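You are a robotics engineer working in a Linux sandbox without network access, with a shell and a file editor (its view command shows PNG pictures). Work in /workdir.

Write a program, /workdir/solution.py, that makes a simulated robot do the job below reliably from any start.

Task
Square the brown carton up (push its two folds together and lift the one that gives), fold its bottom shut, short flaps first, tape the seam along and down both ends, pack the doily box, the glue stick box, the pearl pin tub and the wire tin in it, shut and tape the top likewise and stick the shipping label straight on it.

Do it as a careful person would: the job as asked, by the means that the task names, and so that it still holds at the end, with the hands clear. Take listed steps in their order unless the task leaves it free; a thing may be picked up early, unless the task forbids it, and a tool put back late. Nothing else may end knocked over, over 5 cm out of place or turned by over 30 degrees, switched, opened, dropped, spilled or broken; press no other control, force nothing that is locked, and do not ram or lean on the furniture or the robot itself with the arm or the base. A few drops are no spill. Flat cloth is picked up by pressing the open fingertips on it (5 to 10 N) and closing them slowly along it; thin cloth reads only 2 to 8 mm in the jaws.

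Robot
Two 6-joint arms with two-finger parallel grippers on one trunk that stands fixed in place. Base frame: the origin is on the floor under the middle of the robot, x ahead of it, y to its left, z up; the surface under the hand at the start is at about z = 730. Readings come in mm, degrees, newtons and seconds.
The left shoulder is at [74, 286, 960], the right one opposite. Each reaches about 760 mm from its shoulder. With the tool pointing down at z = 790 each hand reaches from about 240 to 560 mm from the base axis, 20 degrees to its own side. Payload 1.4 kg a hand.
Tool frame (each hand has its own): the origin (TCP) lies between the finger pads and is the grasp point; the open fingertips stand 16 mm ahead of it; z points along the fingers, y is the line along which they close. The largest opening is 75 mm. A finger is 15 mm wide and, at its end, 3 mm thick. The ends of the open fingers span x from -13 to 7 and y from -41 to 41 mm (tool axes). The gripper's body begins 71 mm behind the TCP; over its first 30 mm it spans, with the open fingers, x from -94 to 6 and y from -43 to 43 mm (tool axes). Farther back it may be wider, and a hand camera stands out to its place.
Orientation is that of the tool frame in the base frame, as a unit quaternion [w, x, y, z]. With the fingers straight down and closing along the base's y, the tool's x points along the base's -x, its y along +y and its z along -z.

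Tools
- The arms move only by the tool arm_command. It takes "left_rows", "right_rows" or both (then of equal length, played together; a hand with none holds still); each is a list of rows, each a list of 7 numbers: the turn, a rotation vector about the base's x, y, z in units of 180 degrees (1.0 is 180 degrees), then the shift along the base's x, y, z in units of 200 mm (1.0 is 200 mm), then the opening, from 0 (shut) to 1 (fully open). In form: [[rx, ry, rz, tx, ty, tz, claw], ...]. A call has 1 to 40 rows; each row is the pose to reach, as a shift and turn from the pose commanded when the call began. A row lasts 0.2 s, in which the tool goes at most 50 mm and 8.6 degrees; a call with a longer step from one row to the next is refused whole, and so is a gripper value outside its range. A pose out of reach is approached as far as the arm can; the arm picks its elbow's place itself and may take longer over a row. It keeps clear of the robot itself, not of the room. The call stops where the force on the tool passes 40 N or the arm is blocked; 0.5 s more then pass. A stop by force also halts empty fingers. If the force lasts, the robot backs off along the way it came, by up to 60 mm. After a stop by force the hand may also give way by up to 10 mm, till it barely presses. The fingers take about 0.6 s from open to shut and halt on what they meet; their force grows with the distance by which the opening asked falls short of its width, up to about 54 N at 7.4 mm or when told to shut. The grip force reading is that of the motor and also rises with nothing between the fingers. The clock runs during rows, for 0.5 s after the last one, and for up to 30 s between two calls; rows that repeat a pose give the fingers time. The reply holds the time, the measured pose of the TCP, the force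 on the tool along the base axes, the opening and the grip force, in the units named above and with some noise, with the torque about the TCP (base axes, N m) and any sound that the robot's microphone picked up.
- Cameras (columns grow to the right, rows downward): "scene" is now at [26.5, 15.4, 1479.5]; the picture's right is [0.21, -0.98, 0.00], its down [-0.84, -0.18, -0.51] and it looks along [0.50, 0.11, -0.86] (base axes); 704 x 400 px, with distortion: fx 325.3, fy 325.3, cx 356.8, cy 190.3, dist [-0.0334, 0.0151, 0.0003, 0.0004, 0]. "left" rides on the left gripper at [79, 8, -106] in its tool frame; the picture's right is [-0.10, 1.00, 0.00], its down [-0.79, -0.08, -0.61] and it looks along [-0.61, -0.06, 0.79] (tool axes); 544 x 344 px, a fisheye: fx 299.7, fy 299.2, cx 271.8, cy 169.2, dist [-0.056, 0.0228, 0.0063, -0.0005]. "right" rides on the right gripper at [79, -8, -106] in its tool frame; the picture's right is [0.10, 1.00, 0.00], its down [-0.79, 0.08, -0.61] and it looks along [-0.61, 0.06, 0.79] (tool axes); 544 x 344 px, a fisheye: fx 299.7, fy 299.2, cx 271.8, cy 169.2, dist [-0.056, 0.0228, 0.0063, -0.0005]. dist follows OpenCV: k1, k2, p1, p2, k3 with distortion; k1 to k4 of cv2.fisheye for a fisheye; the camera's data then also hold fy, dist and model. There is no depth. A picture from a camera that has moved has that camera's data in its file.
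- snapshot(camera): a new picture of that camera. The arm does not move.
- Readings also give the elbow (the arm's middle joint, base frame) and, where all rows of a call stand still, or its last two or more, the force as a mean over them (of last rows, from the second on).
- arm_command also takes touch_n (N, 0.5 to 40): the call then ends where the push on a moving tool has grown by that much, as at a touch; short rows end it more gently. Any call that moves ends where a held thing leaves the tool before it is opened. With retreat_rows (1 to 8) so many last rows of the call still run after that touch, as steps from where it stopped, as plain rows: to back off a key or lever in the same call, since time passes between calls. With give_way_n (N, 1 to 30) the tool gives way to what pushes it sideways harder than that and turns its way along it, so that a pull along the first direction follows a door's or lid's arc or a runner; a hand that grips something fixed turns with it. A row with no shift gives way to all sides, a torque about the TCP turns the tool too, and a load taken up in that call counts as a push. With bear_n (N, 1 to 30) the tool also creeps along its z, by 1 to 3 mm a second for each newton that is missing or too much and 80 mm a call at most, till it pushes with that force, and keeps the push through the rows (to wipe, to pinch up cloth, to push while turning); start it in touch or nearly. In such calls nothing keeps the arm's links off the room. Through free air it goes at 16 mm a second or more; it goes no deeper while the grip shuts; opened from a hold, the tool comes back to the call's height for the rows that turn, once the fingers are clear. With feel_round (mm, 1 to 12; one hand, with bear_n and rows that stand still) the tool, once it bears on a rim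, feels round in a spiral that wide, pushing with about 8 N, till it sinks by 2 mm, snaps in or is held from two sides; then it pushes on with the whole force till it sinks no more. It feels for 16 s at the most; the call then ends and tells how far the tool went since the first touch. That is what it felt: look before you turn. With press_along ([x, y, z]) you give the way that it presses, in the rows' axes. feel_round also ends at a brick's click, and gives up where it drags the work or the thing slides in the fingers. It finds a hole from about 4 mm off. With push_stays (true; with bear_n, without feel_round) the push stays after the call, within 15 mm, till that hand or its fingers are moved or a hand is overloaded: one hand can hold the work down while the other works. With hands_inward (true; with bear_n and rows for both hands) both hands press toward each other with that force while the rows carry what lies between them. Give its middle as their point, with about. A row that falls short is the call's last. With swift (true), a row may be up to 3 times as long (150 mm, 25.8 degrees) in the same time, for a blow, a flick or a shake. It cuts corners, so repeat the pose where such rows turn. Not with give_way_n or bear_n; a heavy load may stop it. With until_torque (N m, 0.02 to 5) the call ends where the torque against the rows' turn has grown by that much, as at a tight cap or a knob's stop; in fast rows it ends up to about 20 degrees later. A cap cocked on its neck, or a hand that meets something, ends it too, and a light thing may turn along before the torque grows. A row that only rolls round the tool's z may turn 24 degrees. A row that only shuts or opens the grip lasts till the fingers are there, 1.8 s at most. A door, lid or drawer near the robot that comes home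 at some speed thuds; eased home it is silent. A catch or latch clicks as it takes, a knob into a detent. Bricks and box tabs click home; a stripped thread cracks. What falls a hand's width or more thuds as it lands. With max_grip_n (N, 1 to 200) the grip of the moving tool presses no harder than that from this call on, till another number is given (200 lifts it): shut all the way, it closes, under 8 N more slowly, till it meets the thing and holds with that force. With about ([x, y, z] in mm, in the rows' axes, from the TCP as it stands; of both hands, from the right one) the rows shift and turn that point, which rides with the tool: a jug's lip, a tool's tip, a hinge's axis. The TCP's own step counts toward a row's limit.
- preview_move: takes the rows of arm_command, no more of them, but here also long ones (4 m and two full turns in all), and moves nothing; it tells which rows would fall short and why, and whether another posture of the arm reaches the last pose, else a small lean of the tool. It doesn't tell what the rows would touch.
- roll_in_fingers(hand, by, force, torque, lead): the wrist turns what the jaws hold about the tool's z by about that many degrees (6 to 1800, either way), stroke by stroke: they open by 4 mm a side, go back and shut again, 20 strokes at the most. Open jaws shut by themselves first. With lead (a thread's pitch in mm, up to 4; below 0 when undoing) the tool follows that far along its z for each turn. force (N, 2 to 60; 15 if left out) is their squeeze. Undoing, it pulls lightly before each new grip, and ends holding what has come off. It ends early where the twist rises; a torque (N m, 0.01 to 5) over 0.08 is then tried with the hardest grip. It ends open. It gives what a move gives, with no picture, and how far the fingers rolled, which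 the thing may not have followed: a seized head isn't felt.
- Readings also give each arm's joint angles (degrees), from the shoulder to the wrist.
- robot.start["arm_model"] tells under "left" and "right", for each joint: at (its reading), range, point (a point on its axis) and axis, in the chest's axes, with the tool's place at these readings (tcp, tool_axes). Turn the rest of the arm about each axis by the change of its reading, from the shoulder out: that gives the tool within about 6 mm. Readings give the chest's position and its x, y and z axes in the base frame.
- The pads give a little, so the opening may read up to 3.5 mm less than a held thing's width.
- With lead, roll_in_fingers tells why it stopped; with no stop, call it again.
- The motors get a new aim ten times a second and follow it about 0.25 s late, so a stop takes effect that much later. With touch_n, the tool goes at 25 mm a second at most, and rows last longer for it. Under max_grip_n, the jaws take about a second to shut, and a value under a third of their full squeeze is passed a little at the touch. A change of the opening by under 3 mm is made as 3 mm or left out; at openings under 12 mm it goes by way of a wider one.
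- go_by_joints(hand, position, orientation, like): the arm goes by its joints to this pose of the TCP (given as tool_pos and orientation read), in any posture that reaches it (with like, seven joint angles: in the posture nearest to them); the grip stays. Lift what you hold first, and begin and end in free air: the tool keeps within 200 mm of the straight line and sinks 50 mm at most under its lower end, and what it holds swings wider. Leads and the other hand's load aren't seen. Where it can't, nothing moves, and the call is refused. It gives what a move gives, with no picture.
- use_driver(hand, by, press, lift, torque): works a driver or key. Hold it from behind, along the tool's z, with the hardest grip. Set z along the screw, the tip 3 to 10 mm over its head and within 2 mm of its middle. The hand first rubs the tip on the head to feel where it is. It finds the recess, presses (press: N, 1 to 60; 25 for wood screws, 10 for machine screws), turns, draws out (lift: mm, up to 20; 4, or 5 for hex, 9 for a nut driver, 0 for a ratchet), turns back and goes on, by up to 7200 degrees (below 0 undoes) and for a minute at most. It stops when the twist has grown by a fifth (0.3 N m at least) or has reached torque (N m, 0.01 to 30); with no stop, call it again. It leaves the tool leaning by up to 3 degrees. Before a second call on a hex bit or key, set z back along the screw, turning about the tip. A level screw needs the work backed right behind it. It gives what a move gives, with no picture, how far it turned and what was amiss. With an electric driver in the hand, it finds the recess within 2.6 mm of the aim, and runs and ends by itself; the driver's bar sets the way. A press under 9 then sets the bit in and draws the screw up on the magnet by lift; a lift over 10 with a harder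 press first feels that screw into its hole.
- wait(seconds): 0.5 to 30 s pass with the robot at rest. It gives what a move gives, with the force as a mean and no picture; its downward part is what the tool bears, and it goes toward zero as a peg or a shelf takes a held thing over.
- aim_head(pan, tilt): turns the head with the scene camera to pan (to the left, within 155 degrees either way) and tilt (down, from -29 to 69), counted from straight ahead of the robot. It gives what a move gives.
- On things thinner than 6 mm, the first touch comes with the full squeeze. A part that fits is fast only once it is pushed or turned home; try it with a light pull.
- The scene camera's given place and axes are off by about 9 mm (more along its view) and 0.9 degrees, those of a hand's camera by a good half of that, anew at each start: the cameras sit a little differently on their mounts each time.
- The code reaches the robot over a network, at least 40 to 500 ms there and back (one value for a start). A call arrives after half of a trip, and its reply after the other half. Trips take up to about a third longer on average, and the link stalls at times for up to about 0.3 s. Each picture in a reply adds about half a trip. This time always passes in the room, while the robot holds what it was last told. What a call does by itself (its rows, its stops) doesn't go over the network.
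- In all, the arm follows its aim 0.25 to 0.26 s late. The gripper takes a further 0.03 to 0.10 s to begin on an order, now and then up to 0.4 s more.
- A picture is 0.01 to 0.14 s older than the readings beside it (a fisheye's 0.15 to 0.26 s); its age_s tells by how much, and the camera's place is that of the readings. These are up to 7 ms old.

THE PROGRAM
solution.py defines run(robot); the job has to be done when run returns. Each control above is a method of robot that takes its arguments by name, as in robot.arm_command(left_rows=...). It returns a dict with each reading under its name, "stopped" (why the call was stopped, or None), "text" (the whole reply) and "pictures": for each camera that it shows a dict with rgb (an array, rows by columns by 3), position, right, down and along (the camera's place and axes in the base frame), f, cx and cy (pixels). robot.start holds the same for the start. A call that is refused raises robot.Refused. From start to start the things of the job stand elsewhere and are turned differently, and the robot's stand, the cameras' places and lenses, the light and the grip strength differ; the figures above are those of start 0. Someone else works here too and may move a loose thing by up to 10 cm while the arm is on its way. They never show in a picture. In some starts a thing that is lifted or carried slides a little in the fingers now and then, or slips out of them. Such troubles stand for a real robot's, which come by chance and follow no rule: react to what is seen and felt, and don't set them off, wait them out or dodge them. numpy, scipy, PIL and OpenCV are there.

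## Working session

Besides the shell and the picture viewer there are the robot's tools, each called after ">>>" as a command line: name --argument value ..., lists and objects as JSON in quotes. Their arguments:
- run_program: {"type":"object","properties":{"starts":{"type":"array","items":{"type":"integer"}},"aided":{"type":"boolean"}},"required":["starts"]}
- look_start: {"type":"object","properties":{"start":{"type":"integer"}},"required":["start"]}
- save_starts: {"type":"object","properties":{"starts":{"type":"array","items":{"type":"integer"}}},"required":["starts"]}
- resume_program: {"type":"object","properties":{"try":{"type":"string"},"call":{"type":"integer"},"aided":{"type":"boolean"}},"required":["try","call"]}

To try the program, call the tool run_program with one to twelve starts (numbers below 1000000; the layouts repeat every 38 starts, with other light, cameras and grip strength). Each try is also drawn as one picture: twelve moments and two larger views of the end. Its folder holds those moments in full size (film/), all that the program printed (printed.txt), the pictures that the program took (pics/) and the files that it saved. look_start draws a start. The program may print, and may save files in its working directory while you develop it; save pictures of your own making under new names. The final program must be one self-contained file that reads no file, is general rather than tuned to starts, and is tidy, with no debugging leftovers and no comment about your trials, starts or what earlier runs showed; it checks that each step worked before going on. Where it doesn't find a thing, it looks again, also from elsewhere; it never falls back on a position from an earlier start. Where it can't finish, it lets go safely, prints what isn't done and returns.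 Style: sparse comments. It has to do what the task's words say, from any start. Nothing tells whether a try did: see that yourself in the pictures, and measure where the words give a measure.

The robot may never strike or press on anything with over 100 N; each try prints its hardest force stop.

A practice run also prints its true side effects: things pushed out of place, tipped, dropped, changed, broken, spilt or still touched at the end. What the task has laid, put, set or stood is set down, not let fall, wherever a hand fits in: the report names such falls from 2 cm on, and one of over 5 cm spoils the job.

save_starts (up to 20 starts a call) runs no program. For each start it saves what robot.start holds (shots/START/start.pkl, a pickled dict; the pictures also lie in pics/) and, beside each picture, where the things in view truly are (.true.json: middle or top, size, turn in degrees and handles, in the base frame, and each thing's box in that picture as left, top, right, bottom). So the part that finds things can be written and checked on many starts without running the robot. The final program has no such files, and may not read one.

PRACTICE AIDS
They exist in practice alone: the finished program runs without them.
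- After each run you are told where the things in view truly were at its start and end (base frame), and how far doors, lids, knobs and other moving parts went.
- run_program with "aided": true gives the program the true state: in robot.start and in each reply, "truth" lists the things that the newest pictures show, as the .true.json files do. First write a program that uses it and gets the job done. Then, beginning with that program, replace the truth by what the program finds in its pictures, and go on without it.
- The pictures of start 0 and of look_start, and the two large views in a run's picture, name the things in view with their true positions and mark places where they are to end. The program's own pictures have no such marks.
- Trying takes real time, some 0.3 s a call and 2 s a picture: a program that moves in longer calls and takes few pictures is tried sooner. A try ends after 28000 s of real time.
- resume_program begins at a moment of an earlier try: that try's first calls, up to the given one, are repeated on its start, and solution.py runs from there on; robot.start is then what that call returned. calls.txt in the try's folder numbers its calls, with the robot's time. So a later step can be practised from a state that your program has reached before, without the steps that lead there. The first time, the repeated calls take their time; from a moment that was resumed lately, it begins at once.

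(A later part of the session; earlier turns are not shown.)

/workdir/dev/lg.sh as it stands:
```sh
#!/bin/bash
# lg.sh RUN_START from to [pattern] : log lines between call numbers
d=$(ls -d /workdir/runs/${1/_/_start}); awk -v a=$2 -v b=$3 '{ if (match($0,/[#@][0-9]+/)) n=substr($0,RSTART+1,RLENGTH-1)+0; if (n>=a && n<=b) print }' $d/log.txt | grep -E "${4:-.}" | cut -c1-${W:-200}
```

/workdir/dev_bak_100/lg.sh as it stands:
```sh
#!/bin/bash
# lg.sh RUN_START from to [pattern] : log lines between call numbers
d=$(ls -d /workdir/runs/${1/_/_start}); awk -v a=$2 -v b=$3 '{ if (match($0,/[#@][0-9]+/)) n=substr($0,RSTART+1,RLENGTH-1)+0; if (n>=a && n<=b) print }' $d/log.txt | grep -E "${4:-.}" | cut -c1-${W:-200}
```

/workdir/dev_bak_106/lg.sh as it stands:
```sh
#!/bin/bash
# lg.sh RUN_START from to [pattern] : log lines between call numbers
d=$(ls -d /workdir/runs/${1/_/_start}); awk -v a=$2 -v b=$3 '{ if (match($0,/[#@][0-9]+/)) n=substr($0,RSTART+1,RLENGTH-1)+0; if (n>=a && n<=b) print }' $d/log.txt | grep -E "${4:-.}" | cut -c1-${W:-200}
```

>>> run_program --starts '[3,14,0,1,15,16]' --aided true

```text
start 3: the program ran to its end; ended at 703 s after 407 calls; force stops 0; side effects: none; picture: runs/107_start3/film.png
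truly, at the start (base frame, mm): doily box middle [642.0, 86.0, 746.0], turned -51.0 degrees; brown carton inside top [388.0, 114.0, 803.0], turned -124.0 degrees; glue stick box middle [723.0, 376.0, 741.0], turned -149.0 degrees; pearl pin tub middle [433.0, -229.0, 747.0], turned -12.0 degrees; wire tin middle [445.0, -408.0, 743.0], turned 155.0 degrees; shipping label middle [781.0, 204.0, 805.0], turned -135.0 degrees; brown carton left bottom flap middle [374.0, 160.0, 738.0], turned to 0.0 degrees (shut 90.0, open 0.0); brown carton front bottom flap middle [354.0, 137.0, 732.0], turned to 0.0 degrees (shut 90.0, open 0.0); brown carton left wall middle [438.0, 117.0, 738.0], turned to 2.0 degrees (shut 90.0, open 0.0); brown carton back bottom flap middle [275.0, 21.0, 741.0], turned to 0.0 degrees (shut 90.0, open 0.0); teal tape gun middle [215.0, -301.0, 759.0], turned -24.0 degrees; brown carton left top flap middle [502.0, 73.0, 738.0], turned to 0.0 degrees (shut 90.0, open 0.0); brown carton front top flap middle [488.0, 46.0, 732.0], turned to 0.0 degrees (shut 90.0, open 0.0); brown carton back wall middle [343.0, -24.0, 741.0], turned to 178.0 degrees (shut 90.0, open 0.0); brown carton right bottom flap middle [262.0, -6.0, 734.0], turned to -0.0 degrees (shut 90.0, open 0.0); brown carton right wall middle [326.0, -49.0, 734.0], turned to 2.0 degrees (shut 90.0, open 0.0)
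truly, at the end (base frame, mm): brown carton middle [377.0, -124.0, 846.0], turned -40.0 degrees; doily box middle [526.0, 124.0, 746.0], turned -19.0 degrees; brown carton inside top [423.0, -69.0, 886.0], turned -40.0 degrees; glue stick box middle [739.0, 359.0, 741.0], turned -148.0 degrees; pearl pin tub middle [413.0, -497.0, 747.0], turned -53.0 degrees; wire tin middle [503.0, -466.0, 743.0], turned 151.0 degrees; shipping label middle [781.0, 204.0, 805.0], turned -135.0 degrees; teal tape gun middle [399.0, -302.0, 759.0], turned -27.0 degrees; brown carton front bottom flap middle [395.0, -102.0, 914.0], turned to 52.6 degrees (shut 90.0, open 0.0); brown carton right bottom flap middle [477.0, -113.0, 885.0], turned to 94.6 degrees (shut 90.0, open 0.0); brown carton front top flap middle [377.0, -123.0, 765.0], turned to 1.2 degrees (shut 90.0, open 0.0); brown carton right wall middle [504.0, -137.0, 846.0], turned to 87.2 degrees (shut 90.0, open 0.0); brown carton left wall middle [348.0, -5.0, 846.0], turned to 87.2 degrees (shut 90.0, open 0.0); brown carton left bottom flap middle [374.0, -29.0, 889.0], turned to 88.7 degrees (shut 90.0, open 0.0)
truly, parts that move: brown carton left bottom flap turns from 90 (shut) to 0 (open) degrees: 0 at the start, -5.7 to 100.1 on the way, 88.7 at the end; brown carton front bottom flap turns from 90 (shut) to 0 (open) degrees: 0 at the start, -0.3 to 90.6 on the way, 52.6 at the end; brown carton left wall turns from 90 (shut) to 0 (open) degrees: 2 at the start, 2 to 135 on the way, 87.2 at the end; brown carton back bottom flap turns from 90 (shut) to 0 (open) degrees: 0 at the start, -1.3 to 90.4 on the way, 50.3 at the end; brown carton left top flap turns from 90 (shut) to 0 (open) degrees: 0 at the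 start, 0 to 0 on the way, -0 at the end; brown carton front top flap turns from 90 (shut) to 0 (open) degrees: 0 at the start, -2.4 to 1.5 on the way, 1.2 at the end; brown carton back wall turns from 90 (shut) to 0 (open) degrees: 178 at the start, 45 to 178 on the way, 92.8 at the end; brown carton right bottom flap turns from 90 (shut) to 0 (open) degrees: -0 at the start, -0 to 161.8 on the way, 94.6 at the end
  #132 fold:239<shut:274  L [391.   28.9 916.9] F[-4.5  5.4  4.8] o60.5 R [ 403.7 -141.6  941.2] F[-1.1 -2.7  0.2] o2.6   {'left hand out of reach, approached as far as the arm can': 'row 4 (row 4: the arm would meet the other arm; short by 4.0 mm and 2.0 degrees)'}
!! #132 Upset out of reach fold:239<shut:274
  #178 shut:302<shut_flaps:144  L [404.  -11.5 918. ] F[-0.4  1.6  2.2] o0.0 R [329.4 -65.2 901.2] F[-0.6 -1.1  2. ] o71.6  stopped in row 4 (right hand): the held thing left the tool; the commanded pose is now the measured one 
!! #247 Upset the hand met something over the glue stick box take:50<relocate:125
!! #273 Upset the hand met something over the glue stick box take:50<relocate:125
!! #299 Upset the hand met something over the glue stick box take:50<relocate:125
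!! #325 Upset the hand met something over the glue stick box take:50<relocate:125
!! #351 Upset the hand met something over the glue stick box take:50<relocate:125
!! #377 Upset the hand met something over the glue stick box take:50<relocate:125
!! #403 Upset the hand met something over the glue stick box take:50<relocate:125
!! #407 Stuck the hand met something over the glue stick box attempt:18
STUCK in 4 getting the tape gun ready c[377, -124, 846] y-40 t90 bbf=50 btf=2 fbf=53 lbf=89 lw=87 rbf=95

start 14: the program ran to its end; ended at 463 s after 281 calls; force stops 0; side effects: none; picture: runs/107_start14/film.png
truly, at the start (base frame, mm): brown carton middle [391.0, 30.0, 732.0], turned -103.0 degrees; doily box middle [601.0, 160.0, 746.0], turned 122.0 degrees; brown carton inside top [352.0, 39.0, 803.0], turned -103.0 degrees; glue stick box middle [646.0, 314.0, 741.0], turned 145.0 degrees; pearl pin tub middle [481.0, -271.0, 747.0], turned -106.0 degrees; wire tin middle [466.0, -406.0, 743.0], turned 82.0 degrees; shipping label middle [776.0, 184.0, 805.0], turned -132.0 degrees; brown carton back bottom flap middle [279.0, -87.0, 741.0], turned to 0.0 degrees (shut 90.0, open 0.0); brown carton back wall middle [358.0, -106.0, 741.0], turned to 178.0 degrees (shut 90.0, open 0.0); brown carton front bottom flap middle [312.0, 49.0, 732.0], turned to 0.0 degrees (shut 90.0, open 0.0); brown carton back top flap middle [437.0, -125.0, 741.0], turned to 0.0 degrees (shut 90.0, open 0.0); brown carton left bottom flap middle [323.0, 77.0, 738.0], turned to 0.0 degrees (shut 90.0, open 0.0); brown carton left wall middle [398.0, 59.0, 738.0], turned to 2.0 degrees (shut 90.0, open 0.0); teal tape gun middle [216.0, -301.0, 759.0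], turned -22.0 degrees; brown carton front top flap middle [470.0, 11.0, 732.0], turned to 0.0 degrees (shut 90.0, open 0.0); brown carton left top flap middle [473.0, 41.0, 738.0], turned to 0.0 degrees (shut 90.0, open 0.0)
truly, at the end (base frame, mm): brown carton middle [230.0, 82.0, 846.0], turned -48.0 degrees; doily box middle [561.0, 164.0, 746.0], turned 166.0 degrees; glue stick box middle [576.0, 309.0, 741.0], turned -177.0 degrees; pearl pin tub middle [411.0, -485.0, 747.0], turned 132.0 degrees; wire tin middle [501.0, -485.0, 743.0], turned 88.0 degrees; shipping label middle [776.0, 184.0, 805.0], turned -132.0 degrees; brown carton left bottom flap middle [241.0, 176.0, 889.0], turned to 88.6 degrees (shut 90.0, open 0.0); brown carton back bottom flap middle [322.0, 156.0, 917.0], turned to 46.7 degrees (shut 90.0, open 0.0); brown carton left wall middle [218.0, 204.0, 846.0], turned to 87.3 degrees (shut 90.0, open 0.0); brown carton back wall middle [341.0, 173.0, 846.0], turned to 92.7 degrees (shut 90.0, open 0.0); teal tape gun middle [410.0, -342.0, 759.0], turned 57.0 degrees; brown carton front bottom flap middle [251.0, 101.0, 914.0], turned to 51.7 degrees (shut 90.0, open 0.0); brown carton back top flap middle [341.0, 173.0, 765.0], turned to 1.0 degrees (shut 90.0, open 0.0); brown carton right bottom flap middle [331.0, 79.0, 889.0], turned to 89.4 degrees (shut 90.0, open 0.0); brown carton right wall middle [354.0, 52.0, 846.0], turned to 87.3 degrees (shut 90.0, open 0.0); brown carton front top flap middle [230.0, 82.0, 765.0], turned to -0.3 degrees (shut 90.0, open 0.0)
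truly, parts that move: brown carton back bottom flap turns from 90 (shut) to 0 (open) degrees: 0 at the start, -1.4 to 90.3 on the way, 46.7 at the end; brown carton back wall turns from 90 (shut) to 0 (open) degrees: 178 at the start, 45 to 178 on the way, 92.7 at the end; brown carton front bottom flap turns from 90 (shut) to 0 (open) degrees: 0 at the start, 0 to 90.4 on the way, 51.7 at the end; brown carton back top flap turns from 90 (shut) to 0 (open) degrees: 0 at the start, -1 to 5.8 on the way, 1 at the end; brown carton left bottom flap turns from 90 (shut) to 0 (open) degrees: 0 at the start, -5.5 to 97.3 on the way, 88.6 at the end; brown carton left wall turns from 90 (shut) to 0 (open) degrees: 2 at the start, 2 to 135 on the way, 87.3 at the end; brown carton front top flap turns from 90 (shut) to 0 (open) degrees: 0 at the start, -3.5 to 1.5 on the way, -0.3 at the end; brown carton left top flap turns from 90 (shut) to 0 (open) degrees: 0 at the start, 0 to 0 on the way, 0 at the end
  #142 shut:297<shut_flaps:144  L [403.1   7.2 908.6] F[2.2 0.3 3.1] o60.6  stopped in row 1 (right hand): the held thing left the tool; the commanded pose is now the measured one 
  #146 fold:239<shut:300  L [377.5   3.4 926.4] F[-0.7  0.9  4. ] o0.0 R [322.  -37.1 901.3] F[-0.8 -1.8  2.1] o72.0  stopped in row 4 (right hand): the held thing left the tool; the commanded pose is now the measured one 
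!! #281 Stuck the carton doesn't stand as it should standing:70<tape_seam:191
STUCK in 5 taping the bottom c[230, 82, 846] y-48 t90 bbf=47 fbf=52 lbf=89 lw=87 rbf=89

start 0: the program ran to its end; ended at 964 s after 491 calls; force stops 0; side effects: none; picture: runs/107_start0/film.png
truly, at the start (base frame, mm): brown carton middle [324.0, -78.0, 732.0], turned -70.0 degrees; doily box middle [226.0, 128.0, 746.0], turned -132.0 degrees; brown carton inside top [286.0, -91.0, 803.0], turned -70.0 degrees; glue stick box middle [236.0, 282.0, 741.0], turned 23.0 degrees; pearl pin tub middle [581.0, -277.0, 747.0], turned -10.0 degrees; wire tin middle [639.0, -344.0, 743.0], turned -171.0 degrees; shipping label middle [521.0, 232.0, 805.0], turned -92.0 degrees; brown carton left wall middle [313.0, -49.0, 738.0], turned to 2.0 degrees (shut 90.0, open 0.0); brown carton left bottom flap middle [241.0, -75.0, 738.0], turned to 0.0 degrees (shut 90.0, open 0.0); brown carton left top flap middle [386.0, -23.0, 738.0], turned to 0.0 degrees (shut 90.0, open 0.0); brown carton front bottom flap middle [247.0, -105.0, 732.0], turned to 0.0 degrees (shut 90.0, open 0.0); brown carton front top flap middle [400.0, -50.0, 732.0], turned to 0.0 degrees (shut 90.0, open 0.0); teal tape gun middle [451.0, -472.0, 759.0], turned 24.0 degrees; brown carton back bottom flap middle [294.0, -237.0, 741.0], turned to 0.0 degrees (shut 90.0, open 0.0); brown carton back wall middle [371.0, -209.0, 741.0], turned to 178.0 degrees (shut 90.0, open 0.0); brown carton back top flap middle [447.0, -182.0, 741.0], turned to 0.0 degrees (shut 90.0, open 0.0)
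truly, at the end (base frame, mm): brown carton middle [469.0, -19.0, 777.0], turned -52.0 degrees; shipping label middle [395.0, -74.0, 826.0], turned -140.0 degrees; doily ruffle middle [214.0, 504.0, 769.0], turned 31.0 degrees; ribbon bow middle [320.0, 524.0, 762.0], turned 101.0 degrees; doily ruffle middle [132.0, 488.0, 769.0], turned -16.0 degrees; doily ruffle middle [280.0, 604.0, 769.0], turned -63.0 degrees; doily ruffle middle [198.0, 588.0, 769.0], turned -110.0 degrees; pick board middle [206.0, 546.0, 743.0], turned -79.0 degrees; teal tape gun middle [450.0, -473.0, 759.0], turned 24.0 degrees; label feeder middle [547.0, 231.0, 767.0], turned -92.0 degrees; brown carton back wall middle [359.0, -111.0, 777.0], turned to 92.7 degrees (shut 90.0, open 0.0); brown carton back top flap middle [388.0, -90.0, 823.0], turned to 90.1 degrees (shut 90.0, open 0.0); brown carton right top flap middle [454.0, -118.0, 819.0], turned to 89.9 degrees (shut 90.0, open 0.0); brown carton right wall middle [476.0, -146.0, 777.0], turned to 87.3 degrees (shut 90.0, open 0.0)
truly, parts that move: brown carton left wall turns from 90 (shut) to 0 (open) degrees: 2 at the start, 2 to 135 on the way, 87.3 at the end; brown carton left bottom flap turns from 90 (shut) to 0 (open) degrees: 0 at the start, -5.2 to 97.9 on the way, 89.7 at the end; brown carton left top flap turns from 90 (shut) to 0 (open) degrees: 0 at the start, -5.3 to 96.1 on the way, 89.9 at the end; brown carton front bottom flap turns from 90 (shut) to 0 (open) degrees: 0 at the start, 0 to 90.5 on the way, 90 at the end; brown carton front top flap turns from 90 (shut) to 0 (open) degrees: 0 at the start, -1.4 to 90.3 on the way, 90.2 at the end; brown carton back bottom flap turns from 90 (shut) to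 0 (open) degrees: 0 at the start, -1.2 to 90.4 on the way, 90 at the end; brown carton back wall turns from 90 (shut) to 0 (open) degrees: 178 at the start, 45 to 178 on the way, 92.7 at the end; brown carton back top flap turns from 90 (shut) to 0 (open) degrees: 0 at the start, -1.7 to 90.3 on the way, 90.1 at the end
@244 taped [1.0, 1.0, 1.0] 0.2s
@444 taped [1.0, 1.0, 1.0] 0.2s
@491 label_seen [-0.47, 1.0] 0.1s
== done call 491 t963 c[469, -19, 777] y-52 t90 bbf=90 btf=90 fbf=90 ftf=90 lbf=90 ltf=90 lw=87 rbf=90 rtf=90 | doily -20,-4,23 y8 t0 | glue -19,53,18 y8 t0 | pearl 3,3,56 y87 t0 | wire -55,-6,52 y-84 t0 | shipping -6,-21,96 y-88 t0

start 1: the program ran to its end; ended at 982 s after 501 calls; force stops 0; side effects: none; picture: runs/107_start1/film.png
truly, at the start (base frame, mm): brown carton middle [374.0, -62.0, 732.0], turned -79.0 degrees; doily box middle [421.0, 171.0, 746.0], turned 13.0 degrees; brown carton inside top [335.0, -69.0, 803.0], turned -79.0 degrees; glue stick box middle [384.0, 356.0, 741.0], turned 84.0 degrees; pearl pin tub middle [769.0, -385.0, 747.0], turned 51.0 degrees; wire tin middle [683.0, -338.0, 743.0], turned -94.0 degrees; shipping label middle [549.0, 273.0, 805.0], turned -90.0 degrees; doily ruffle middle [285.0, 504.0, 769.0], turned 31.0 degrees; ribbon bow middle [390.0, 524.0, 762.0], turned 101.0 degrees; doily ruffle middle [351.0, 604.0, 769.0], turned -63.0 degrees; doily ruffle middle [268.0, 588.0, 769.0], turned -110.0 degrees; doily ruffle middle [202.0, 488.0, 769.0], turned -16.0 degrees; pick board middle [277.0, 546.0, 743.0], turned -79.0 degrees; doily ruffle middle [186.0, 572.0, 769.0], turned -157.0 degrees; label feeder middle [575.0, 273.0, 767.0], turned -90.0 degrees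; teal tape gun middle [507.0, -485.0, 759.0], turned 21.0 degrees
truly, at the end (base frame, mm): brown carton middle [467.0, -8.0, 777.0], turned -53.0 degrees; glue stick box middle [433.0, -7.0, 748.0], turned -50.0 degrees; shipping label middle [396.0, -62.0, 825.0], turned -141.0 degrees; doily ruffle middle [285.0, 504.0, 769.0], turned 31.0 degrees; doily ruffle middle [202.0, 488.0, 769.0], turned -16.0 degrees; ribbon bow middle [390.0, 524.0, 762.0], turned 101.0 degrees; doily ruffle middle [268.0, 588.0, 769.0], turned -110.0 degrees; doily ruffle middle [186.0, 572.0, 769.0], turned -157.0 degrees; pick board middle [277.0, 546.0, 743.0], turned -79.0 degrees; doily ruffle middle [351.0, 604.0, 769.0], turned -63.0 degrees; teal tape gun middle [507.0, -486.0, 759.0], turned 21.0 degrees; label feeder middle [575.0, 273.0, 767.0], turned -90.0 degrees; brown carton back wall middle [356.0, -100.0, 777.0], turned to 92.7 degrees (shut 90.0, open 0.0); brown carton back top flap middle [385.0, -79.0, 823.0], turned to 90.1 degrees (shut 90.0, open 0.0); brown carton right top flap middle [450.0, -108.0, 817.0], turned to 93.4 degrees (shut 90.0, open 0.0); brown carton right wall middle [473.0, -135.0, 777.0], turned to 87.3 degrees (shut 90.0, open 0.0)
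truly, parts that move: brown carton back bottom flap turns from 90 (shut) to 0 (open) degrees: 0 at the start, -1.3 to 90.3 on the way, 90 at the end; brown carton left wall turns from 90 (shut) to 0 (open) degrees: 2 at the start, 2 to 135 on the way, 87.3 at the end; brown carton left top flap turns from 90 (shut) to 0 (open) degrees: 0 at the start, -5.5 to 96.4 on the way, 89.8 at the end; brown carton left bottom flap turns from 90 (shut) to 0 (open) degrees: 0 at the start, -5.6 to 95.8 on the way, 89.7 at the end; brown carton front top flap turns from 90 (shut) to 0 (open) degrees: 0 at the start, -4.2 to 90.4 on the way, 90.1 at the end; brown carton front bottom flap turns from 90 (shut) to 0 (open) degrees: 0 at the start, -1.5 to 90.3 on the way, 90 at the end; brown carton back wall turns from 90 (shut) to 0 (open) degrees: 178 at the start, 45 to 178 on the way, 92.7 at the end; brown carton back top flap turns from 90 (shut) to 0 (open) degrees: 0 at the start, -1.3 to 90.4 on the way, 90.1 at the end
@252 taped [1.0, 1.0, 1.0] 0.2s
  #370 shut:260<shut_flaps:144 {'max_grip_n': 200} R [ 489.8 -123.6  810.1] F[-1.5 -0.9  2.6] o16.2  stopped in row 5 (right hand): the held thing left the tool; the commanded pose is now the measured one 
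@453 taped [1.0, 1.0, 1.0] 0.2s
@501 label_seen [-0.16, 1.0] 0.1s
== done call 501 t981 c[467, -8, 777] y-53 t90 bbf=90 btf=90 fbf=90 ftf=90 lbf=90 ltf=90 lw=87 rbf=90 rtf=93 | doily -13,-4,23 y8 t0 | glue -25,45,18 y3 t3 | pearl 11,4,56 y66 t0 | wire -51,-9,52 y54 t0 | shipping -3,-18,95 y-88 t0

start 15: the program ran to its end; ended at 962 s after 548 calls; force stops 0; side effects: none; picture: runs/107_start15/film.png
truly, at the start (base frame, mm): brown carton middle [344.0, -55.0, 732.0], turned -79.0 degrees; doily box middle [384.0, 159.0, 746.0], turned -24.0 degrees; brown carton inside top [305.0, -62.0, 803.0], turned -79.0 degrees; glue stick box middle [213.0, 169.0, 741.0], turned -135.0 degrees; pearl pin tub middle [554.0, -174.0, 747.0], turned -58.0 degrees; wire tin middle [647.0, -262.0, 743.0], turned 137.0 degrees; shipping label middle [553.0, 342.0, 805.0], turned -74.0 degrees; teal tape gun middle [436.0, -399.0, 759.0], turned 25.0 degrees; brown carton left wall middle [338.0, -25.0, 738.0], turned to 2.0 degrees (shut 90.0, open 0.0); brown carton left bottom flap middle [262.0, -40.0, 738.0], turned to 0.0 degrees (shut 90.0, open 0.0); brown carton left top flap middle [414.0, -11.0, 738.0], turned to 0.0 degrees (shut 90.0, open 0.0); brown carton front bottom flap middle [264.0, -70.0, 732.0], turned to 0.0 degrees (shut 90.0, open 0.0); brown carton front top flap middle [424.0, -40.0, 732.0], turned to 0.0 degrees (shut 90.0, open 0.0); brown carton right bottom flap middle [299.0, -236.0, 734.0], turned to -0.0 degrees (shut 90.0, open 0.0); brown carton right wall middle [375.0, -222.0, 734.0], turned to 2.0 degrees (shut 90.0, open 0.0); brown carton back bottom flap middle [290.0, -207.0, 741.0], turned to 0.0 degrees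 (shut 90.0, open 0.0)
truly, at the end (base frame, mm): brown carton middle [476.0, -10.0, 777.0], turned -53.0 degrees; shipping label middle [404.0, -62.0, 825.0], turned -141.0 degrees; doily ruffle middle [214.0, 574.0, 769.0], turned 31.0 degrees; ribbon bow middle [320.0, 595.0, 762.0], turned 101.0 degrees; doily ruffle middle [132.0, 558.0, 769.0], turned -16.0 degrees; teal tape gun middle [435.0, -400.0, 759.0], turned 25.0 degrees; doily ruffle middle [198.0, 659.0, 769.0], turned -110.0 degrees; pick board middle [206.0, 617.0, 743.0], turned -79.0 degrees; doily ruffle middle [280.0, 675.0, 769.0], turned -63.0 degrees; label feeder middle [578.0, 349.0, 767.0], turned -74.0 degrees; brown carton back wall middle [365.0, -101.0, 777.0], turned to 92.7 degrees (shut 90.0, open 0.0); brown carton back top flap middle [394.0, -80.0, 823.0], turned to 90.2 degrees (shut 90.0, open 0.0); brown carton right top flap middle [459.0, -109.0, 817.0], turned to 93.4 degrees (shut 90.0, open 0.0); brown carton right wall middle [482.0, -137.0, 777.0], turned to 87.3 degrees (shut 90.0, open 0.0); brown carton left wall middle [359.0, 26.0, 777.0], turned to 87.3 degrees (shut 90.0, open 0.0)
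truly, parts that move: brown carton left wall turns from 90 (shut) to 0 (open) degrees: 2 at the start, 2 to 135 on the way, 87.3 at the end; brown carton left bottom flap turns from 90 (shut) to 0 (open) degrees: 0 at the start, -5.7 to 97.3 on the way, 89.7 at the end; brown carton left top flap turns from 90 (shut) to 0 (open) degrees: 0 at the start, -6 to 96.1 on the way, 89.9 at the end; brown carton front bottom flap turns from 90 (shut) to 0 (open) degrees: 0 at the start, -0.2 to 90.4 on the way, 90 at the end; brown carton front top flap turns from 90 (shut) to 0 (open) degrees: 0 at the start, -3.7 to 90.4 on the way, 90.2 at the end; brown carton right bottom flap turns from 90 (shut) to 0 (open) degrees: -0 at the start, -0 to 158.9 on the way, 89.7 at the end; brown carton right wall turns from 90 (shut) to 0 (open) degrees: 2 at the start, 2 to 91.1 on the way, 87.3 at the end; brown carton back bottom flap turns from 90 (shut) to 0 (open) degrees: 0 at the start, -1.4 to 90.3 on the way, 90 at the end
@296 taped [1.0, 1.0, 1.0] 0.2s
  #330 stow:164<pack:233 {'touch_n': 8} L [377.2  18.8 769.5] F[-1.6  1.5  3.7] o39.3   {'the left forearm leant on something, up to 5 N': ''}
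  #331 stow:168<pack:233 {'max_grip_n': 200} L [379.9  16.1 767.8] F[ 0.  -0.8  1.7] o48.3   {'the left forearm leant on something, up to 7 N': ''}
  #332 stow:170<pack:233  L [354.8  -2.7 948.5] F[ 1.5 -1.4 -1.3] o48.3   {'the left forearm leant on something, up to 7 N': ''}
  #421 shut:260<shut_flaps:144 {'max_grip_n': 200} R [ 502.5 -129.5  794.9] F[-1.7  0.   1.5] o16.6  stopped in row 5 (right hand): the held thing left the tool; the commanded pose is now the measured one 
@500 taped [1.0, 1.0, 1.0] 0.3s
@548 label_seen [5.47, 1.0] 0.1s
== done call 548 t961 c[476, -10, 777] y-53 t90 bbf=90 btf=90 fbf=90 ftf=90 lbf=90 ltf=90 lw=87 rbf=90 rtf=93 | doily -19,-3,23 y7 t0 | glue -13,56,18 y10 t0 | pearl 9,7,56 y13 t0 | wire -50,-5,52 y83 t0 | shipping -5,-17,95 y-88 t0

start 16: the program ran to its end; ended at 946 s after 510 calls; force stops 0; side effects: none; picture: runs/107_start16/film.png
truly, at the start (base frame, mm): brown carton middle [391.0, -15.0, 732.0], turned -64.0 degrees; doily box middle [280.0, 210.0, 746.0], turned -43.0 degrees; brown carton inside top [355.0, -33.0, 803.0], turned -64.0 degrees; glue stick box middle [380.0, 414.0, 741.0], turned -90.0 degrees; pearl pin tub middle [664.0, -210.0, 747.0], turned 4.0 degrees; wire tin middle [773.0, -369.0, 743.0], turned 49.0 degrees; shipping label middle [484.0, 299.0, 805.0], turned -97.0 degrees; teal tape gun middle [507.0, -414.0, 759.0], turned 17.0 degrees; brown carton left wall middle [378.0, 12.0, 738.0], turned to 2.0 degrees (shut 90.0, open 0.0); brown carton left bottom flap middle [308.0, -22.0, 738.0], turned to 0.0 degrees (shut 90.0, open 0.0); brown carton left top flap middle [447.0, 46.0, 738.0], turned to 0.0 degrees (shut 90.0, open 0.0); brown carton front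 bottom flap middle [318.0, -51.0, 732.0], turned to 0.0 degrees (shut 90.0, open 0.0); brown carton front top flap middle [464.0, 21.0, 732.0], turned to 0.0 degrees (shut 90.0, open 0.0); label feeder middle [510.0, 295.0, 767.0], turned -97.0 degrees; brown carton right bottom flap middle [396.0, -202.0, 734.0], turned to -0.0 degrees (shut 90.0, open 0.0); brown carton back bottom flap middle [380.0, -177.0, 741.0], turned to 0.0 degrees (shut 90.0, open 0.0)
truly, at the end (base frame, mm): shipping label middle [412.0, -77.0, 825.0], turned -138.0 degrees; doily ruffle middle [285.0, 574.0, 769.0], turned 31.0 degrees; doily ruffle middle [202.0, 558.0, 769.0], turned -16.0 degrees; ribbon bow middle [390.0, 595.0, 762.0], turned 101.0 degrees; doily ruffle middle [268.0, 659.0, 769.0], turned -110.0 degrees; doily ruffle middle [186.0, 643.0, 769.0], turned -157.0 degrees; pick board middle [277.0, 617.0, 743.0], turned -79.0 degrees; label feeder middle [510.0, 295.0, 767.0], turned -97.0 degrees; teal tape gun middle [507.0, -414.0, 759.0], turned 17.0 degrees; doily ruffle middle [351.0, 675.0, 769.0], turned -63.0 degrees; brown carton back wall middle [371.0, -107.0, 777.0], turned to 92.7 degrees (shut 90.0, open 0.0); brown carton back top flap middle [398.0, -84.0, 823.0], turned to 90.2 degrees (shut 90.0, open 0.0); brown carton right top flap middle [465.0, -111.0, 819.0], turned to 90.0 degrees (shut 90.0, open 0.0); brown carton right wall middle [489.0, -138.0, 777.0], turned to 87.3 degrees (shut 90.0, open 0.0)
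truly, parts that move: brown carton left wall turns from 90 (shut) to 0 (open) degrees: 2 at the start, 2 to 135 on the way, 87.3 at the end; brown carton left bottom flap turns from 90 (shut) to 0 (open) degrees: 0 at the start, -5.5 to 97.2 on the way, 89.7 at the end; brown carton left top flap turns from 90 (shut) to 0 (open) degrees: 0 at the start, -5.9 to 97.5 on the way, 89.9 at the end; brown carton front bottom flap turns from 90 (shut) to 0 (open) degrees: 0 at the start, 0 to 90.4 on the way, 90 at the end; brown carton front top flap turns from 90 (shut) to 0 (open) degrees: 0 at the start, -6.2 to 90.4 on the way, 90.2 at the end; brown carton right bottom flap turns from 90 (shut) to 0 (open) degrees: -0 at the start, -0 to 160 on the way, 89.7 at the end; brown carton back bottom flap turns from 90 (shut) to 0 (open) degrees: 0 at the start, -1.4 to 90.3 on the way, 90 at the end; brown carton back top flap turns from 90 (shut) to 0 (open) degrees: 0 at the start, -2.5 to 90.4 on the way, 90.2 at the end
  #135 shut:302<shut_flaps:144  L [374.9  16.7 924. ] F[ 2.  -1.4  2.2] o0.0 R [310.3 -52.  901.4] F[-0.5  0.3  1.6] o72.1  stopped in row 4 (right hand): the held thing left the tool; the commanded pose is now the measured one 
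@265 taped [1.0, 1.0, 1.0] 0.2s
  #405 shut:302<shut_flaps:144  L [406.7  12.3 852.2] F[-0.7  0.4  2.6] o0.0 R [337.1 -48.3 832.9] F[-0.8 -1.2  0.8] o71.6  stopped in row 3 (right hand): the held thing left the tool; the commanded pose is now the measured one 
@463 taped [1.0, 1.0, 1.0] 0.2s
@510 label_seen [-9.38, 1.0] 0.1s
== done call 510 t946 c[481, -1, 777] y-45 t90 bbf=90 btf=90 fbf=90 ftf=90 lbf=90 ltf=90 lw=87 rbf=90 rtf=90 | doily -28,-15,23 y0 t0 | glue -24,41,18 y1 t0 | pearl -5,-12,56 y-48 t0 | wire -65,-12,52 y85 t0 | shipping 2,-31,95 y87 t0
```

```bash
cd /workdir/dev; W=210 ./lg.sh 107_14 148 290 '^@|!!|==|\?|slide|carry|go:' | grep -v "locate.*worth 0.[89]" | head -70
```

```text
@151 carton [428.6 -62.2] -47.6 skew 84.5 [90.  90.  49.  58.5] agree 0.79 err [1.2 5.4] 1.4 -2.7 | c[371, -112, 846] y-49 t90 bbf=52 btf=2 fbf=52 lbf=89 lw=87 rbf=90 0.1s
== 4 getting the tape gun ready call 151 t237 | c[371, -112, 846] y-49 t90 bbf=52 btf=2 fbf=52 lbf=89 lw=87 rbf=90
@152 locate tape gun worth 0.55 [ 213.7 -297.3  -22. ] err [-2.3  3.7] 0.0 0.2s
@152 locate upturned tape gun worth 0.11 [1272.7 1024.6 -174. ] err [1056.7 1325.6] 28.0 0.1s
@152 drag_plan ('right', array([[-1.,  0.,  0.],
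@157 confirm wire tin  err [1.4 5.3] 0.0
@162 spot (array([ 508., -480.,  730.]), -21.900567532040352, 25) 0.2s
@170 confirm tape gun  err [-1.5  3.9] -0.9
@182 locate upturned tape gun worth 0.19 [ 429.9 -425.8  -93.5] err [  29.9 -121.8] -71.5 0.1s
@182 parking ((array([ 407.9, -335.9,  730. ]), 56), (array([-60., -17.,   1.]), array([[-0.9,  0. ,  0.4],
@187 confirm doily box  err [-0.8  8. ] 0.6
@192 spot (array([540., 176., 730.]), -14.495922849083813, 25) 0.2s
@201 confirm glue stick box  err [-4.1  9.5] -0.1
@206 spot (array([556., 320., 730.]), 2.297529878454577, 25) 0.2s
@214 confirm tape gun  err [0.6 3.7] 0.0
  #218 carry_gun:110<park:166  R [ 384.2 -409.4  953.4] F[-1.7  2.5 -4.7] o21.9   
@225 locate upturned tape gun worth 0.21 [ 420.7 -425.2  -87.2] err [ 10.7 -82.2] 36.8 0.1s
== 5 taping the bottom call 225 t352 | c[371, -112, 846] y-49 t90 bbf=52 fbf=52 lbf=89 lw=87 rbf=90
@226 carton [429.4 -62.3] -47.7 skew 84.8 [90.  90.  51.5 59. ] agree 0.79 err [2.  5.3] 1.3 -2.4 | c[371, -112, 846] y-49 t90 bbf=52 fbf=52 lbf=89 lw=87 rbf=90 0.1s
@227 locate upturned tape gun worth 0.21 [ 421.5 -425.3  -88. ] err [ 11.5 -82.3] 36.0 0.1s
@228 carton [429.2 -62.4] -47.5 skew 85.0 [90.  90.  52.  58.5] agree 0.79 err [1.9 5.2] 1.5 -2.2 | c[371, -112, 846] y-49 t90 bbf=52 fbf=52 lbf=89 lw=87 rbf=90 0.1s
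@231 confirm tape gun  err [-0.5  5.7] 0.7
@237 expect [0.6 0.  1.6] c[371, -112, 846] y-49 t90 bbf=52 fbf=52 lbf=89 lw=87 rbf=90
  ? #264 draw:165<tape:185 margin 26 gap -0 plate 93
@281 carton [1116.8 -166.3] -8.2 skew 92.1 [90. 90. 90. 90.] agree 0.00 err [ 831.2 -293.8] 39.8 4.8 | c[230, 82, 846] y-48 t90 bbf=47 fbf=52 lbf=89 lw=87 rbf=89 0.1s
@281 carton [907.8 956.5] -42.1 skew 85.0 [90.  90.  91.5 90. ] agree 0.00 err [622.3 829. ] 5.9 -2.3 | c[230, 82, 846] y-48 t90 bbf=47 fbf=52 lbf=89 lw=87 rbf=89 0.1s
!! #281 Stuck the carton doesn't stand as it should standing:70<tape_seam:191
```

View /workdir/runs/107_start14/film.png

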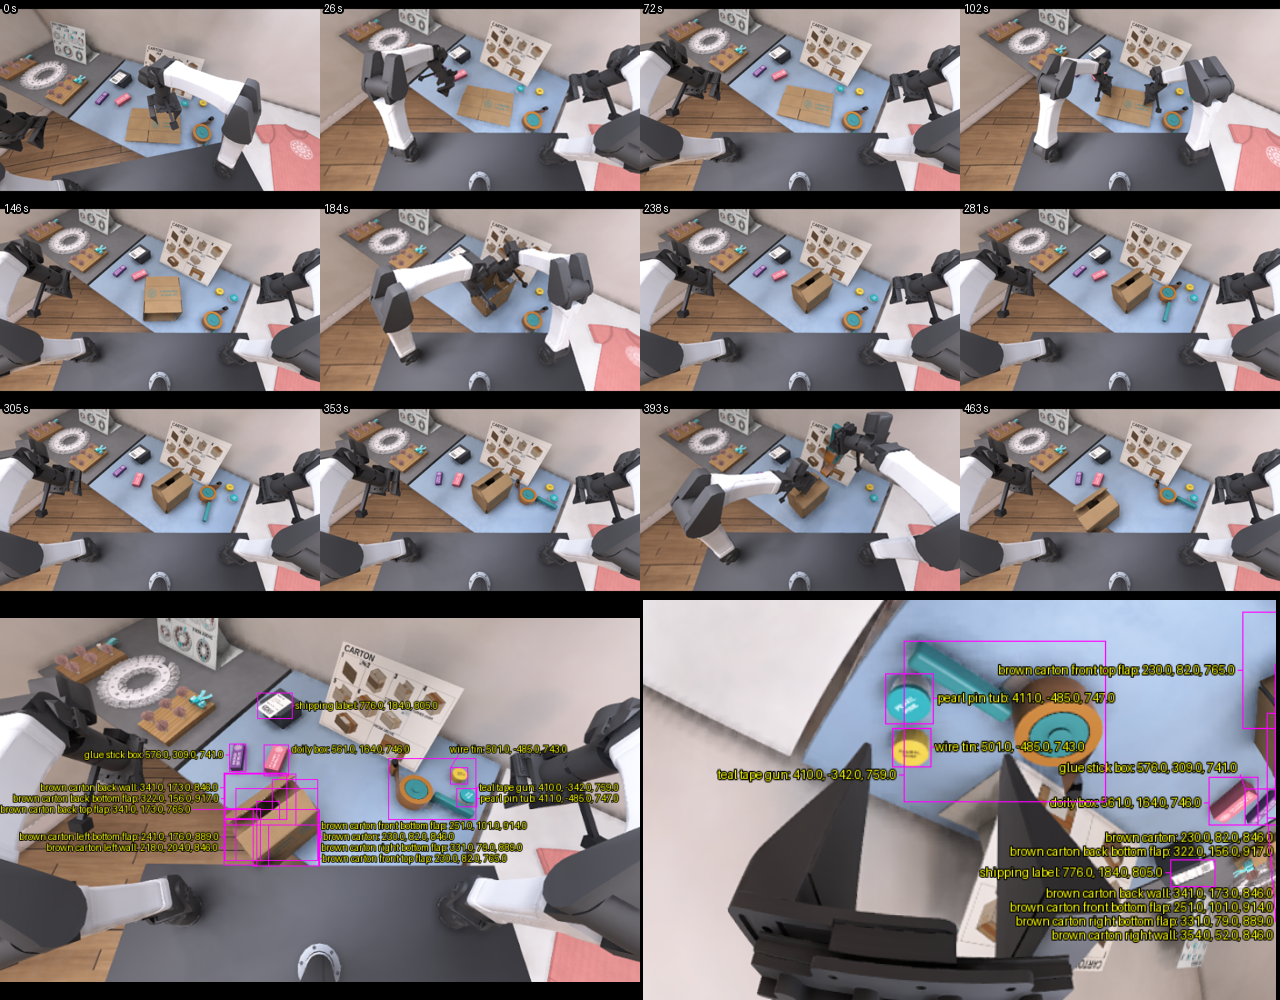

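```bash
cd /workdir/dev; W=190 ./lg.sh 107_14 229 281 | grep -v "^@"; W=190 ./lg.sh 107_0 196 232 'tape:|draw|bear|take_gun'
```

```text
  #229 take_gun:80<tape_seam:186  R [ 390.3 -405.2  815.8] F[0.3 0.3 1.5] o69.7   
  #230 view:37<confirm:114 {'seconds': 0.5} L [ 298.2  404.9 1008. ] F[ 0.3 -0.2  0.2] o61.8 R [ 390.2 -405.1  815.8] F[-0.3 -0.1  0.5] o69.7   
  #232 take_gun:83<tape_seam:186 {'touch_n': 15} R [ 392.6 -403.9  761.3] F[0.6 0.2 0.7] o54.7   
  #233 take_gun:87<tape_seam:186 {'max_grip_n': 200} R [ 393.1 -404.3  761.1] F[ 0.6 -0.6  0.1] o21.9   
  #234 take_gun:94<tape_seam:186  R [ 391.6 -406.6  832.9] F[ 1.2 -0.6 -5.2] o21.9   
  #235 tape:168<tape_seam:187  R [ 391.3 -407.   902.2] F[-0.8  0.5 -5.5] o21.9   
  #236 tape:169<tape_seam:187  L [ 389.3  -31.8 1058.2] F[-3.1  3.  -1.6] o55.7   
  #238 tape:171<tape_seam:187  L [389.6 -32.2 990.2] F[ 0.9 -0.5  0.2] o55.7   
  #239 tape:172<tape_seam:187  L [383.2 -26.8 925. ] F[ 0.9 -0.5 11.9] o55.9   
  #240 bear:60<tape:173 {'seconds': 0.5} L [383.1 -26.7 924.8] F[ 0.2 -0.4 11. ] o55.9 R [ 391.2 -407.4  902.7] F[ 0.6 -0.7 -4. ] o21.9   
  #241 bear:64<tape:173  L [383.3 -26.5 924. ] F[-1.8  2.1 16.6] o55.7   
  #242 bear:60<tape:173 {'seconds': 0.5} L [383.2 -26.5 923.9] F[-2.1  2.9 15.8] o55.9 R [ 391.2 -407.4  902.7] F[ 1.3 -0.3 -4.7] o21.9   
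  #243 bear:64<tape:173  L [383.3 -26.8 923.6] F[-2.6  3.9 19.2] o55.7   
  #244 bear:60<tape:173 {'seconds': 0.5} L [383.2 -26.8 923.6] F[-3.7  3.9 18.1] o55.7 R [ 391.2 -407.3  902.7] F[ 1.  -0.8 -4.4] o21.9   
  #245 tape:174<tape_seam:187  R [ 563.5 -233.8 1038.3] F[-0.8 -0.3 -3.2] o21.9   
  #246 draw:165<tape:175  L [387.1 -30.2 925.9] F[-5.3  6.8 15.7] o55.7 R [ 536.4 -203.8 1037.8] F[ 2.2 -6.4 -5.5] o21.9   
  #247 draw:165<tape:176  L [388.3 -27.5 924.5] F[-0.3  0.8 12.1] o55.9 R [ 482.7 -143.7 1125.8] F[ 0.2  0.8 -4.6] o21.9   
  #248 draw:165<tape:177  L [387.5 -25.7 922.9] F[-0.4 -0.4 11. ] o55.9 R [ 429.3 -102.1 1096. ] F[ 4.2 -2.5 -2.6] o21.9   
  #249 tape:179<tape_seam:187  L [446.7  15.9 964.3] F[-1.8  0.9  0.6] o0.0   
  #250 tape:180<tape_seam:187  L [443.8  37.  889.5] F[ 1.3 -0.1 -0.1] o0.0   
  #251 bear:60<tape:181 {'seconds': 0.5} L [443.7  37.  889.4] F[0.4 0.4 0.9] o0.0 R [ 419.2  -86.4 1093.5] F[ 1.2 -0.1 -4.6] o21.9   
  #252 bear:64<tape:181  L [443.9  37.2 887. ] F[-2.7  1.5  0.7] o0.0   
  #253 bear:60<tape:181 {'seconds': 0.5} L [444.1  37.4 886.6] F[-0.6  0.1  0.3] o0.0 R [ 419.2  -86.4 1093.5] F[ 1.9  0.7 -3.7] o21.9   
  #254 bear:64<tape:181  L [443.9  37.8 884. ] F[-0.3  1.  -0.1] o0.0   
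  #255 bear:60<tape:181 {'seconds': 0.5} L [443.9  37.8 884. ] F[ 0.5  0.3 -0.8] o0.0 R [ 419.1  -86.4 1093.4] F[ 0.6  0.1 -3.9] o21.9   
  #256 bear:64<tape:181  L [444.   37.4 881.1] F[0.1 0.4 1.1] o0.0   
  #257 bear:60<tape:181 {'seconds': 0.5} L [444.   37.4 881. ] F[ 1.  -0.5  0.5] o0.0 R [ 419.1  -86.4 1093.4] F[ 1.4  0.6 -4.3] o21.9   
  #258 bear:64<tape:181  L [444.   37.4 877.5] F[-1.   0.3  0.1] o0.0   
  #259 bear:60<tape:181 {'seconds': 0.5} L [444.   37.4 877.5] F[0.2 0.8 0.4] o0.0 R [ 419.1  -86.4 1093.4] F[ 0.8  0.3 -5. ] o21.9   
  #260 bear:64<tape:181  L [444.   37.9 875. ] F[-0.2  0.3  0. ] o0.0   
  #261 bear:60<tape:181 {'seconds': 0.5} L [444.   37.9 875. ] F[ 0.7 -0.3  0.8] o0.0 R [ 419.   -86.4 1093.4] F[ 0.8  0.4 -4.4] o21.9   
  #262 bear:64<tape:181  L [443.9  36.9 871.4] F[-0.4  0.1  1.4] o0.0   
  #263 draw:165<tape:182  L [443.4  37.5 870.9] F[-0.4  0.2  0.4] o0.0 R [ 298.6   50.5 1081.9] F[ 0.1 -2.3 -4.5] o21.9   
  ? #264 draw:165<tape:185 margin 26 gap -0 plate 93
  #264 draw:165<tape:185  L [443.5  37.4 871. ] F[ 0.4  0.  -0.5] o0.0 R [ 237.3  122.6 1023.1] F[1.7 0.1 0.4] o21.9   
  #265 draw:165<tape:187  L [432.7  42.7 866.3] F[ 1.3 -0.5  0.6] o0.0 R [ 246.4  100.7 1015.3] F[-0.2 -0.2 -4.4] o21.9   
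  #266 draw:165<tape:188  L [432.6  42.4 866.4] F[-1.8  1.  -0.1] o0.0 R [247.6 100.8 987.7] F[0.5 0.9 0.7] o21.9   
  #267 draw:165<tape:191  L [434.1  42.  866.7] F[-0.9  0.6 -0.2] o0.0 R [ 259.4   88.6 1001.6] F[-0.7  2.1 -2.6] o21.9   
  #268 draw:165<tape:191  L [434.1  41.9 866.8] F[-2.  -0.1 -0.5] o0.0 R [ 272.2   76.9 1013. ] F[-0.8  1.6 -2.5] o21.9   
  #269 draw:165<tape:191  L [434.2  41.9 866.8] F[-0.4  1.3 -0.2] o0.0 R [ 285.3   63.6 1023.6] F[-0.2  1.7 -5.3] o21.9   
  #270 draw:165<tape:191  L [434.2  41.9 866.9] F[-1.1  0.2  0.5] o0.0 R [ 299.7   49.7 1031.5] F[ 1.5  1.9 -2.8] o21.9   
  #271 draw:165<tape:192  L [443.8  38.1 870.5] F[-1.2  0.3 -0.2] o0.0 R [ 285.5   73.5 1044. ] F[ 8.  -4.1 -1. ] o21.9   
  #272 tape:193<tape_seam:187  L [ 300.9  406.8 1010.4] F[-1.6 -0.7 -1.9] o0.0   
  #273 tape:194<tape_seam:187  R [ 571.5 -247.8 1175.2] F[-3.2  0.9 -6.7] o21.9   
  #274 park_gun:179<tape_seam:189  R [ 388.8 -403.8  965.5] F[ 3.5 -1.2 -3.4] o21.9   
  #275 lay_gun:134<park_gun:180  R [ 389.9 -404.8  786.4] F[-1.2  0.5 -3. ] o21.9   
  #276 lay_gun:135<park_gun:180 {'touch_n': 15} R [ 391.3 -403.   763.7] F[-0.4 -0.1 -2.5] o21.9   
  #277 lay_gun:138<park_gun:180  R [ 389.5 -409.1  762.3] F[ 0.5 -0.5 -2.3] o21.9   
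  #278 lay_gun:139<park_gun:180 {'max_grip_n': 200} R [ 388.3 -407.4  762.4] F[-1.2  0.9 -0.4] o54.7   
  #279 lay_gun:140<park_gun:180  R [ 386.6 -404.8  852.5] F[ 0.9  0.5 -1.3] o54.7   
  #280 home:76<tape_seam:190  R [ 261.8 -455.7  999.7] F[ 0.9 -1.   1. ] o54.7   
!! #281 Stuck the carton doesn't stand as it should standing:70<tape_seam:191
STUCK in 5 taping the bottom c[230, 82, 846] y-48 t90 bbf=47 fbf=52 lbf=89 lw=87 rbf=89
  #197 take_gun:83<tape_seam:186 {'touch_n': 15} R [ 455.1 -511.8  761.4] F[0.5 0.7 0.8] o55.8   
  #198 take_gun:87<tape_seam:186 {'max_grip_n': 200} R [ 455.9 -511.2  761.1] F[ 1.  -2.3  0.3] o21.9   
  #199 take_gun:94<tape_seam:186  R [ 457.1 -512.7  834.2] F[-1.9  2.9 -4.2] o21.9   
  #200 tape:168<tape_seam:187  R [ 456.9 -514.5  905.6] F[ 1.7  0.3 -4. ] o21.9   
  #201 tape:169<tape_seam:187  L [ 363.7  -20.8 1050.5] F[-2.   2.2 -1.3] o56.4   
  #203 tape:171<tape_seam:187  L [363.2 -21.6 979.8] F[-0.1 -0.2  0.8] o56.4   
  #204 tape:172<tape_seam:187  L [355.6 -16.  912.4] F[-0.5  0.7 14.8] o55.8   
  #205 bear:60<tape:173 {'seconds': 0.5} L [355.5 -16.  912.3] F[-0.2  0.  13.8] o55.8 R [ 457.  -514.7  905.8] F[ 0.7 -0.5 -3.7] o21.9   
  #206 bear:64<tape:173  L [355.5 -16.3 912. ] F[-1.3  2.1 16.4] o55.8   
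  #207 bear:60<tape:173 {'seconds': 0.5} L [355.3 -16.3 911.9] F[-1.5  1.7 17.5] o55.8 R [ 457.  -514.7  905.8] F[ 1.1 -0.4 -4.6] o21.9   
  #208 bear:64<tape:173  L [355.6 -16.2 911.4] F[-1.7  1.8 18.8] o55.8   
  #209 bear:60<tape:173 {'seconds': 0.5} L [355.6 -16.2 911.4] F[-1.2  1.4 18.8] o55.8 R [ 457.1 -514.7  905.9] F[-0.9 -0.5 -3.9] o21.9   
  #210 tape:174<tape_seam:187  R [ 568.4 -224.1 1019.6] F[ 2.2  0.  -3.5] o21.9   
  #211 draw:165<tape:175  L [357.  -17.4 913.4] F[-3.1  4.2 15. ] o55.8 R [ 541.2 -193.7 1016.6] F[ 5.5 -7.1 -2.6] o21.9   
  #212 HEARD rip draw:165<tape:176
  #212 draw:165<tape:176  L [356.3 -15.7 911.5] F[-2.9  2.6 17.7] o55.8 R [ 485.8 -141.  1099.7] F[ 1.6 -0.4 -3.3] o21.9   
  #213 HEARD rip, rip, rip draw:165<tape:177
  #213 draw:165<tape:177  L [356.3 -15.7 911.5] F[-2.6  1.8 17.1] o55.8 R [ 432.5  -84.  1088.2] F[ 0.9 -1.4  1.9] o21.9   
  #214 tape:179<tape_seam:187  L [415.5  20.5 952.6] F[-3.8  1.  -0.4] o0.0   
  #215 tape:180<tape_seam:187  L [414.6  25.9 905.2] F[-0.8  1.6 19.5] o0.0   
  #216 bear:60<tape:181 {'seconds': 0.5} L [414.5  25.8 905.2] F[-1.6  1.8 17.5] o0.0 R [ 432.3  -83.8 1088.2] F[1.  0.1 2.9] o21.9   
  #217 HEARD rip, rip, rip draw:165<tape:182
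  #217 draw:165<tape:182  L [414.2  25.4 905.3] F[-0.4  2.4 17. ] o0.0 R [ 313.    36.  1075.5] F[-0.3 -1.8  2.2] o21.9   
  #218 HEARD rip draw:165<tape:185
  #218 draw:165<tape:185  L [414.2  25.4 905.4] F[-1.7  1.1 16.7] o0.0 R [ 242.1  114.5 1006.2] F[ 0.2 -0.5 -2.5] o21.9   
  #219 HEARD rip draw:165<tape:187
  #219 draw:165<tape:187  L [411.9  25.5 904.6] F[ 2.4  0.5 18.2] o0.0 R [ 248.3  107.2 1006.4] F[-5.7  5.7 -3.9] o21.9   
  #220 HEARD rip draw:165<tape:188
  #220 draw:165<tape:188  L [411.8  25.6 904.4] F[ 2.9 -1.6 17.9] o0.0 R [249.5 108.2 973.2] F[-5.4  1.8 -2.5] o21.9   
  #221 draw:165<tape:191  L [411.4  25.1 904.2] F[ 0.9  0.7 19.7] o0.0 R [261.5  96.7 985.9] F[-3.   5.3 -4.4] o21.9   
  #222 HEARD snap draw:165<tape:191
  #222 draw:165<tape:191  L [411.5  25.  904.2] F[ 1.8  0.3 18.7] o0.0 R [272.1  83.7 998.4] F[-3.6  6.2 -5.5] o21.9   
  #223 draw:165<tape:191  L [411.6  24.9 904.2] F[ 0.8  0.8 19. ] o0.0 R [ 284.    72.  1008.9] F[-6.5  3.9 -2.8] o21.9   
  #224 draw:165<tape:191  L [411.6  24.9 904.2] F[ 1.1  0.5 19.2] o0.0 R [ 296.6   60.8 1018.3] F[-4.7  7.  -0.6] o21.9   
  #225 draw:165<tape:192  L [413.   23.9 905. ] F[-0.5  1.2 17.9] o0.0 R [ 279.1   74.2 1014.8] F[ 0.1 -1.9 -4.3] o21.9   
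  #226 tape:193<tape_seam:187  L [ 281.9  407.1 1007.8] F[ 0.5  0.7 -1.5] o0.0   
  #227 tape:194<tape_seam:187  R [ 577.6 -235.7 1151.7] F[-4.9  1.  -7.4] o21.9   
```

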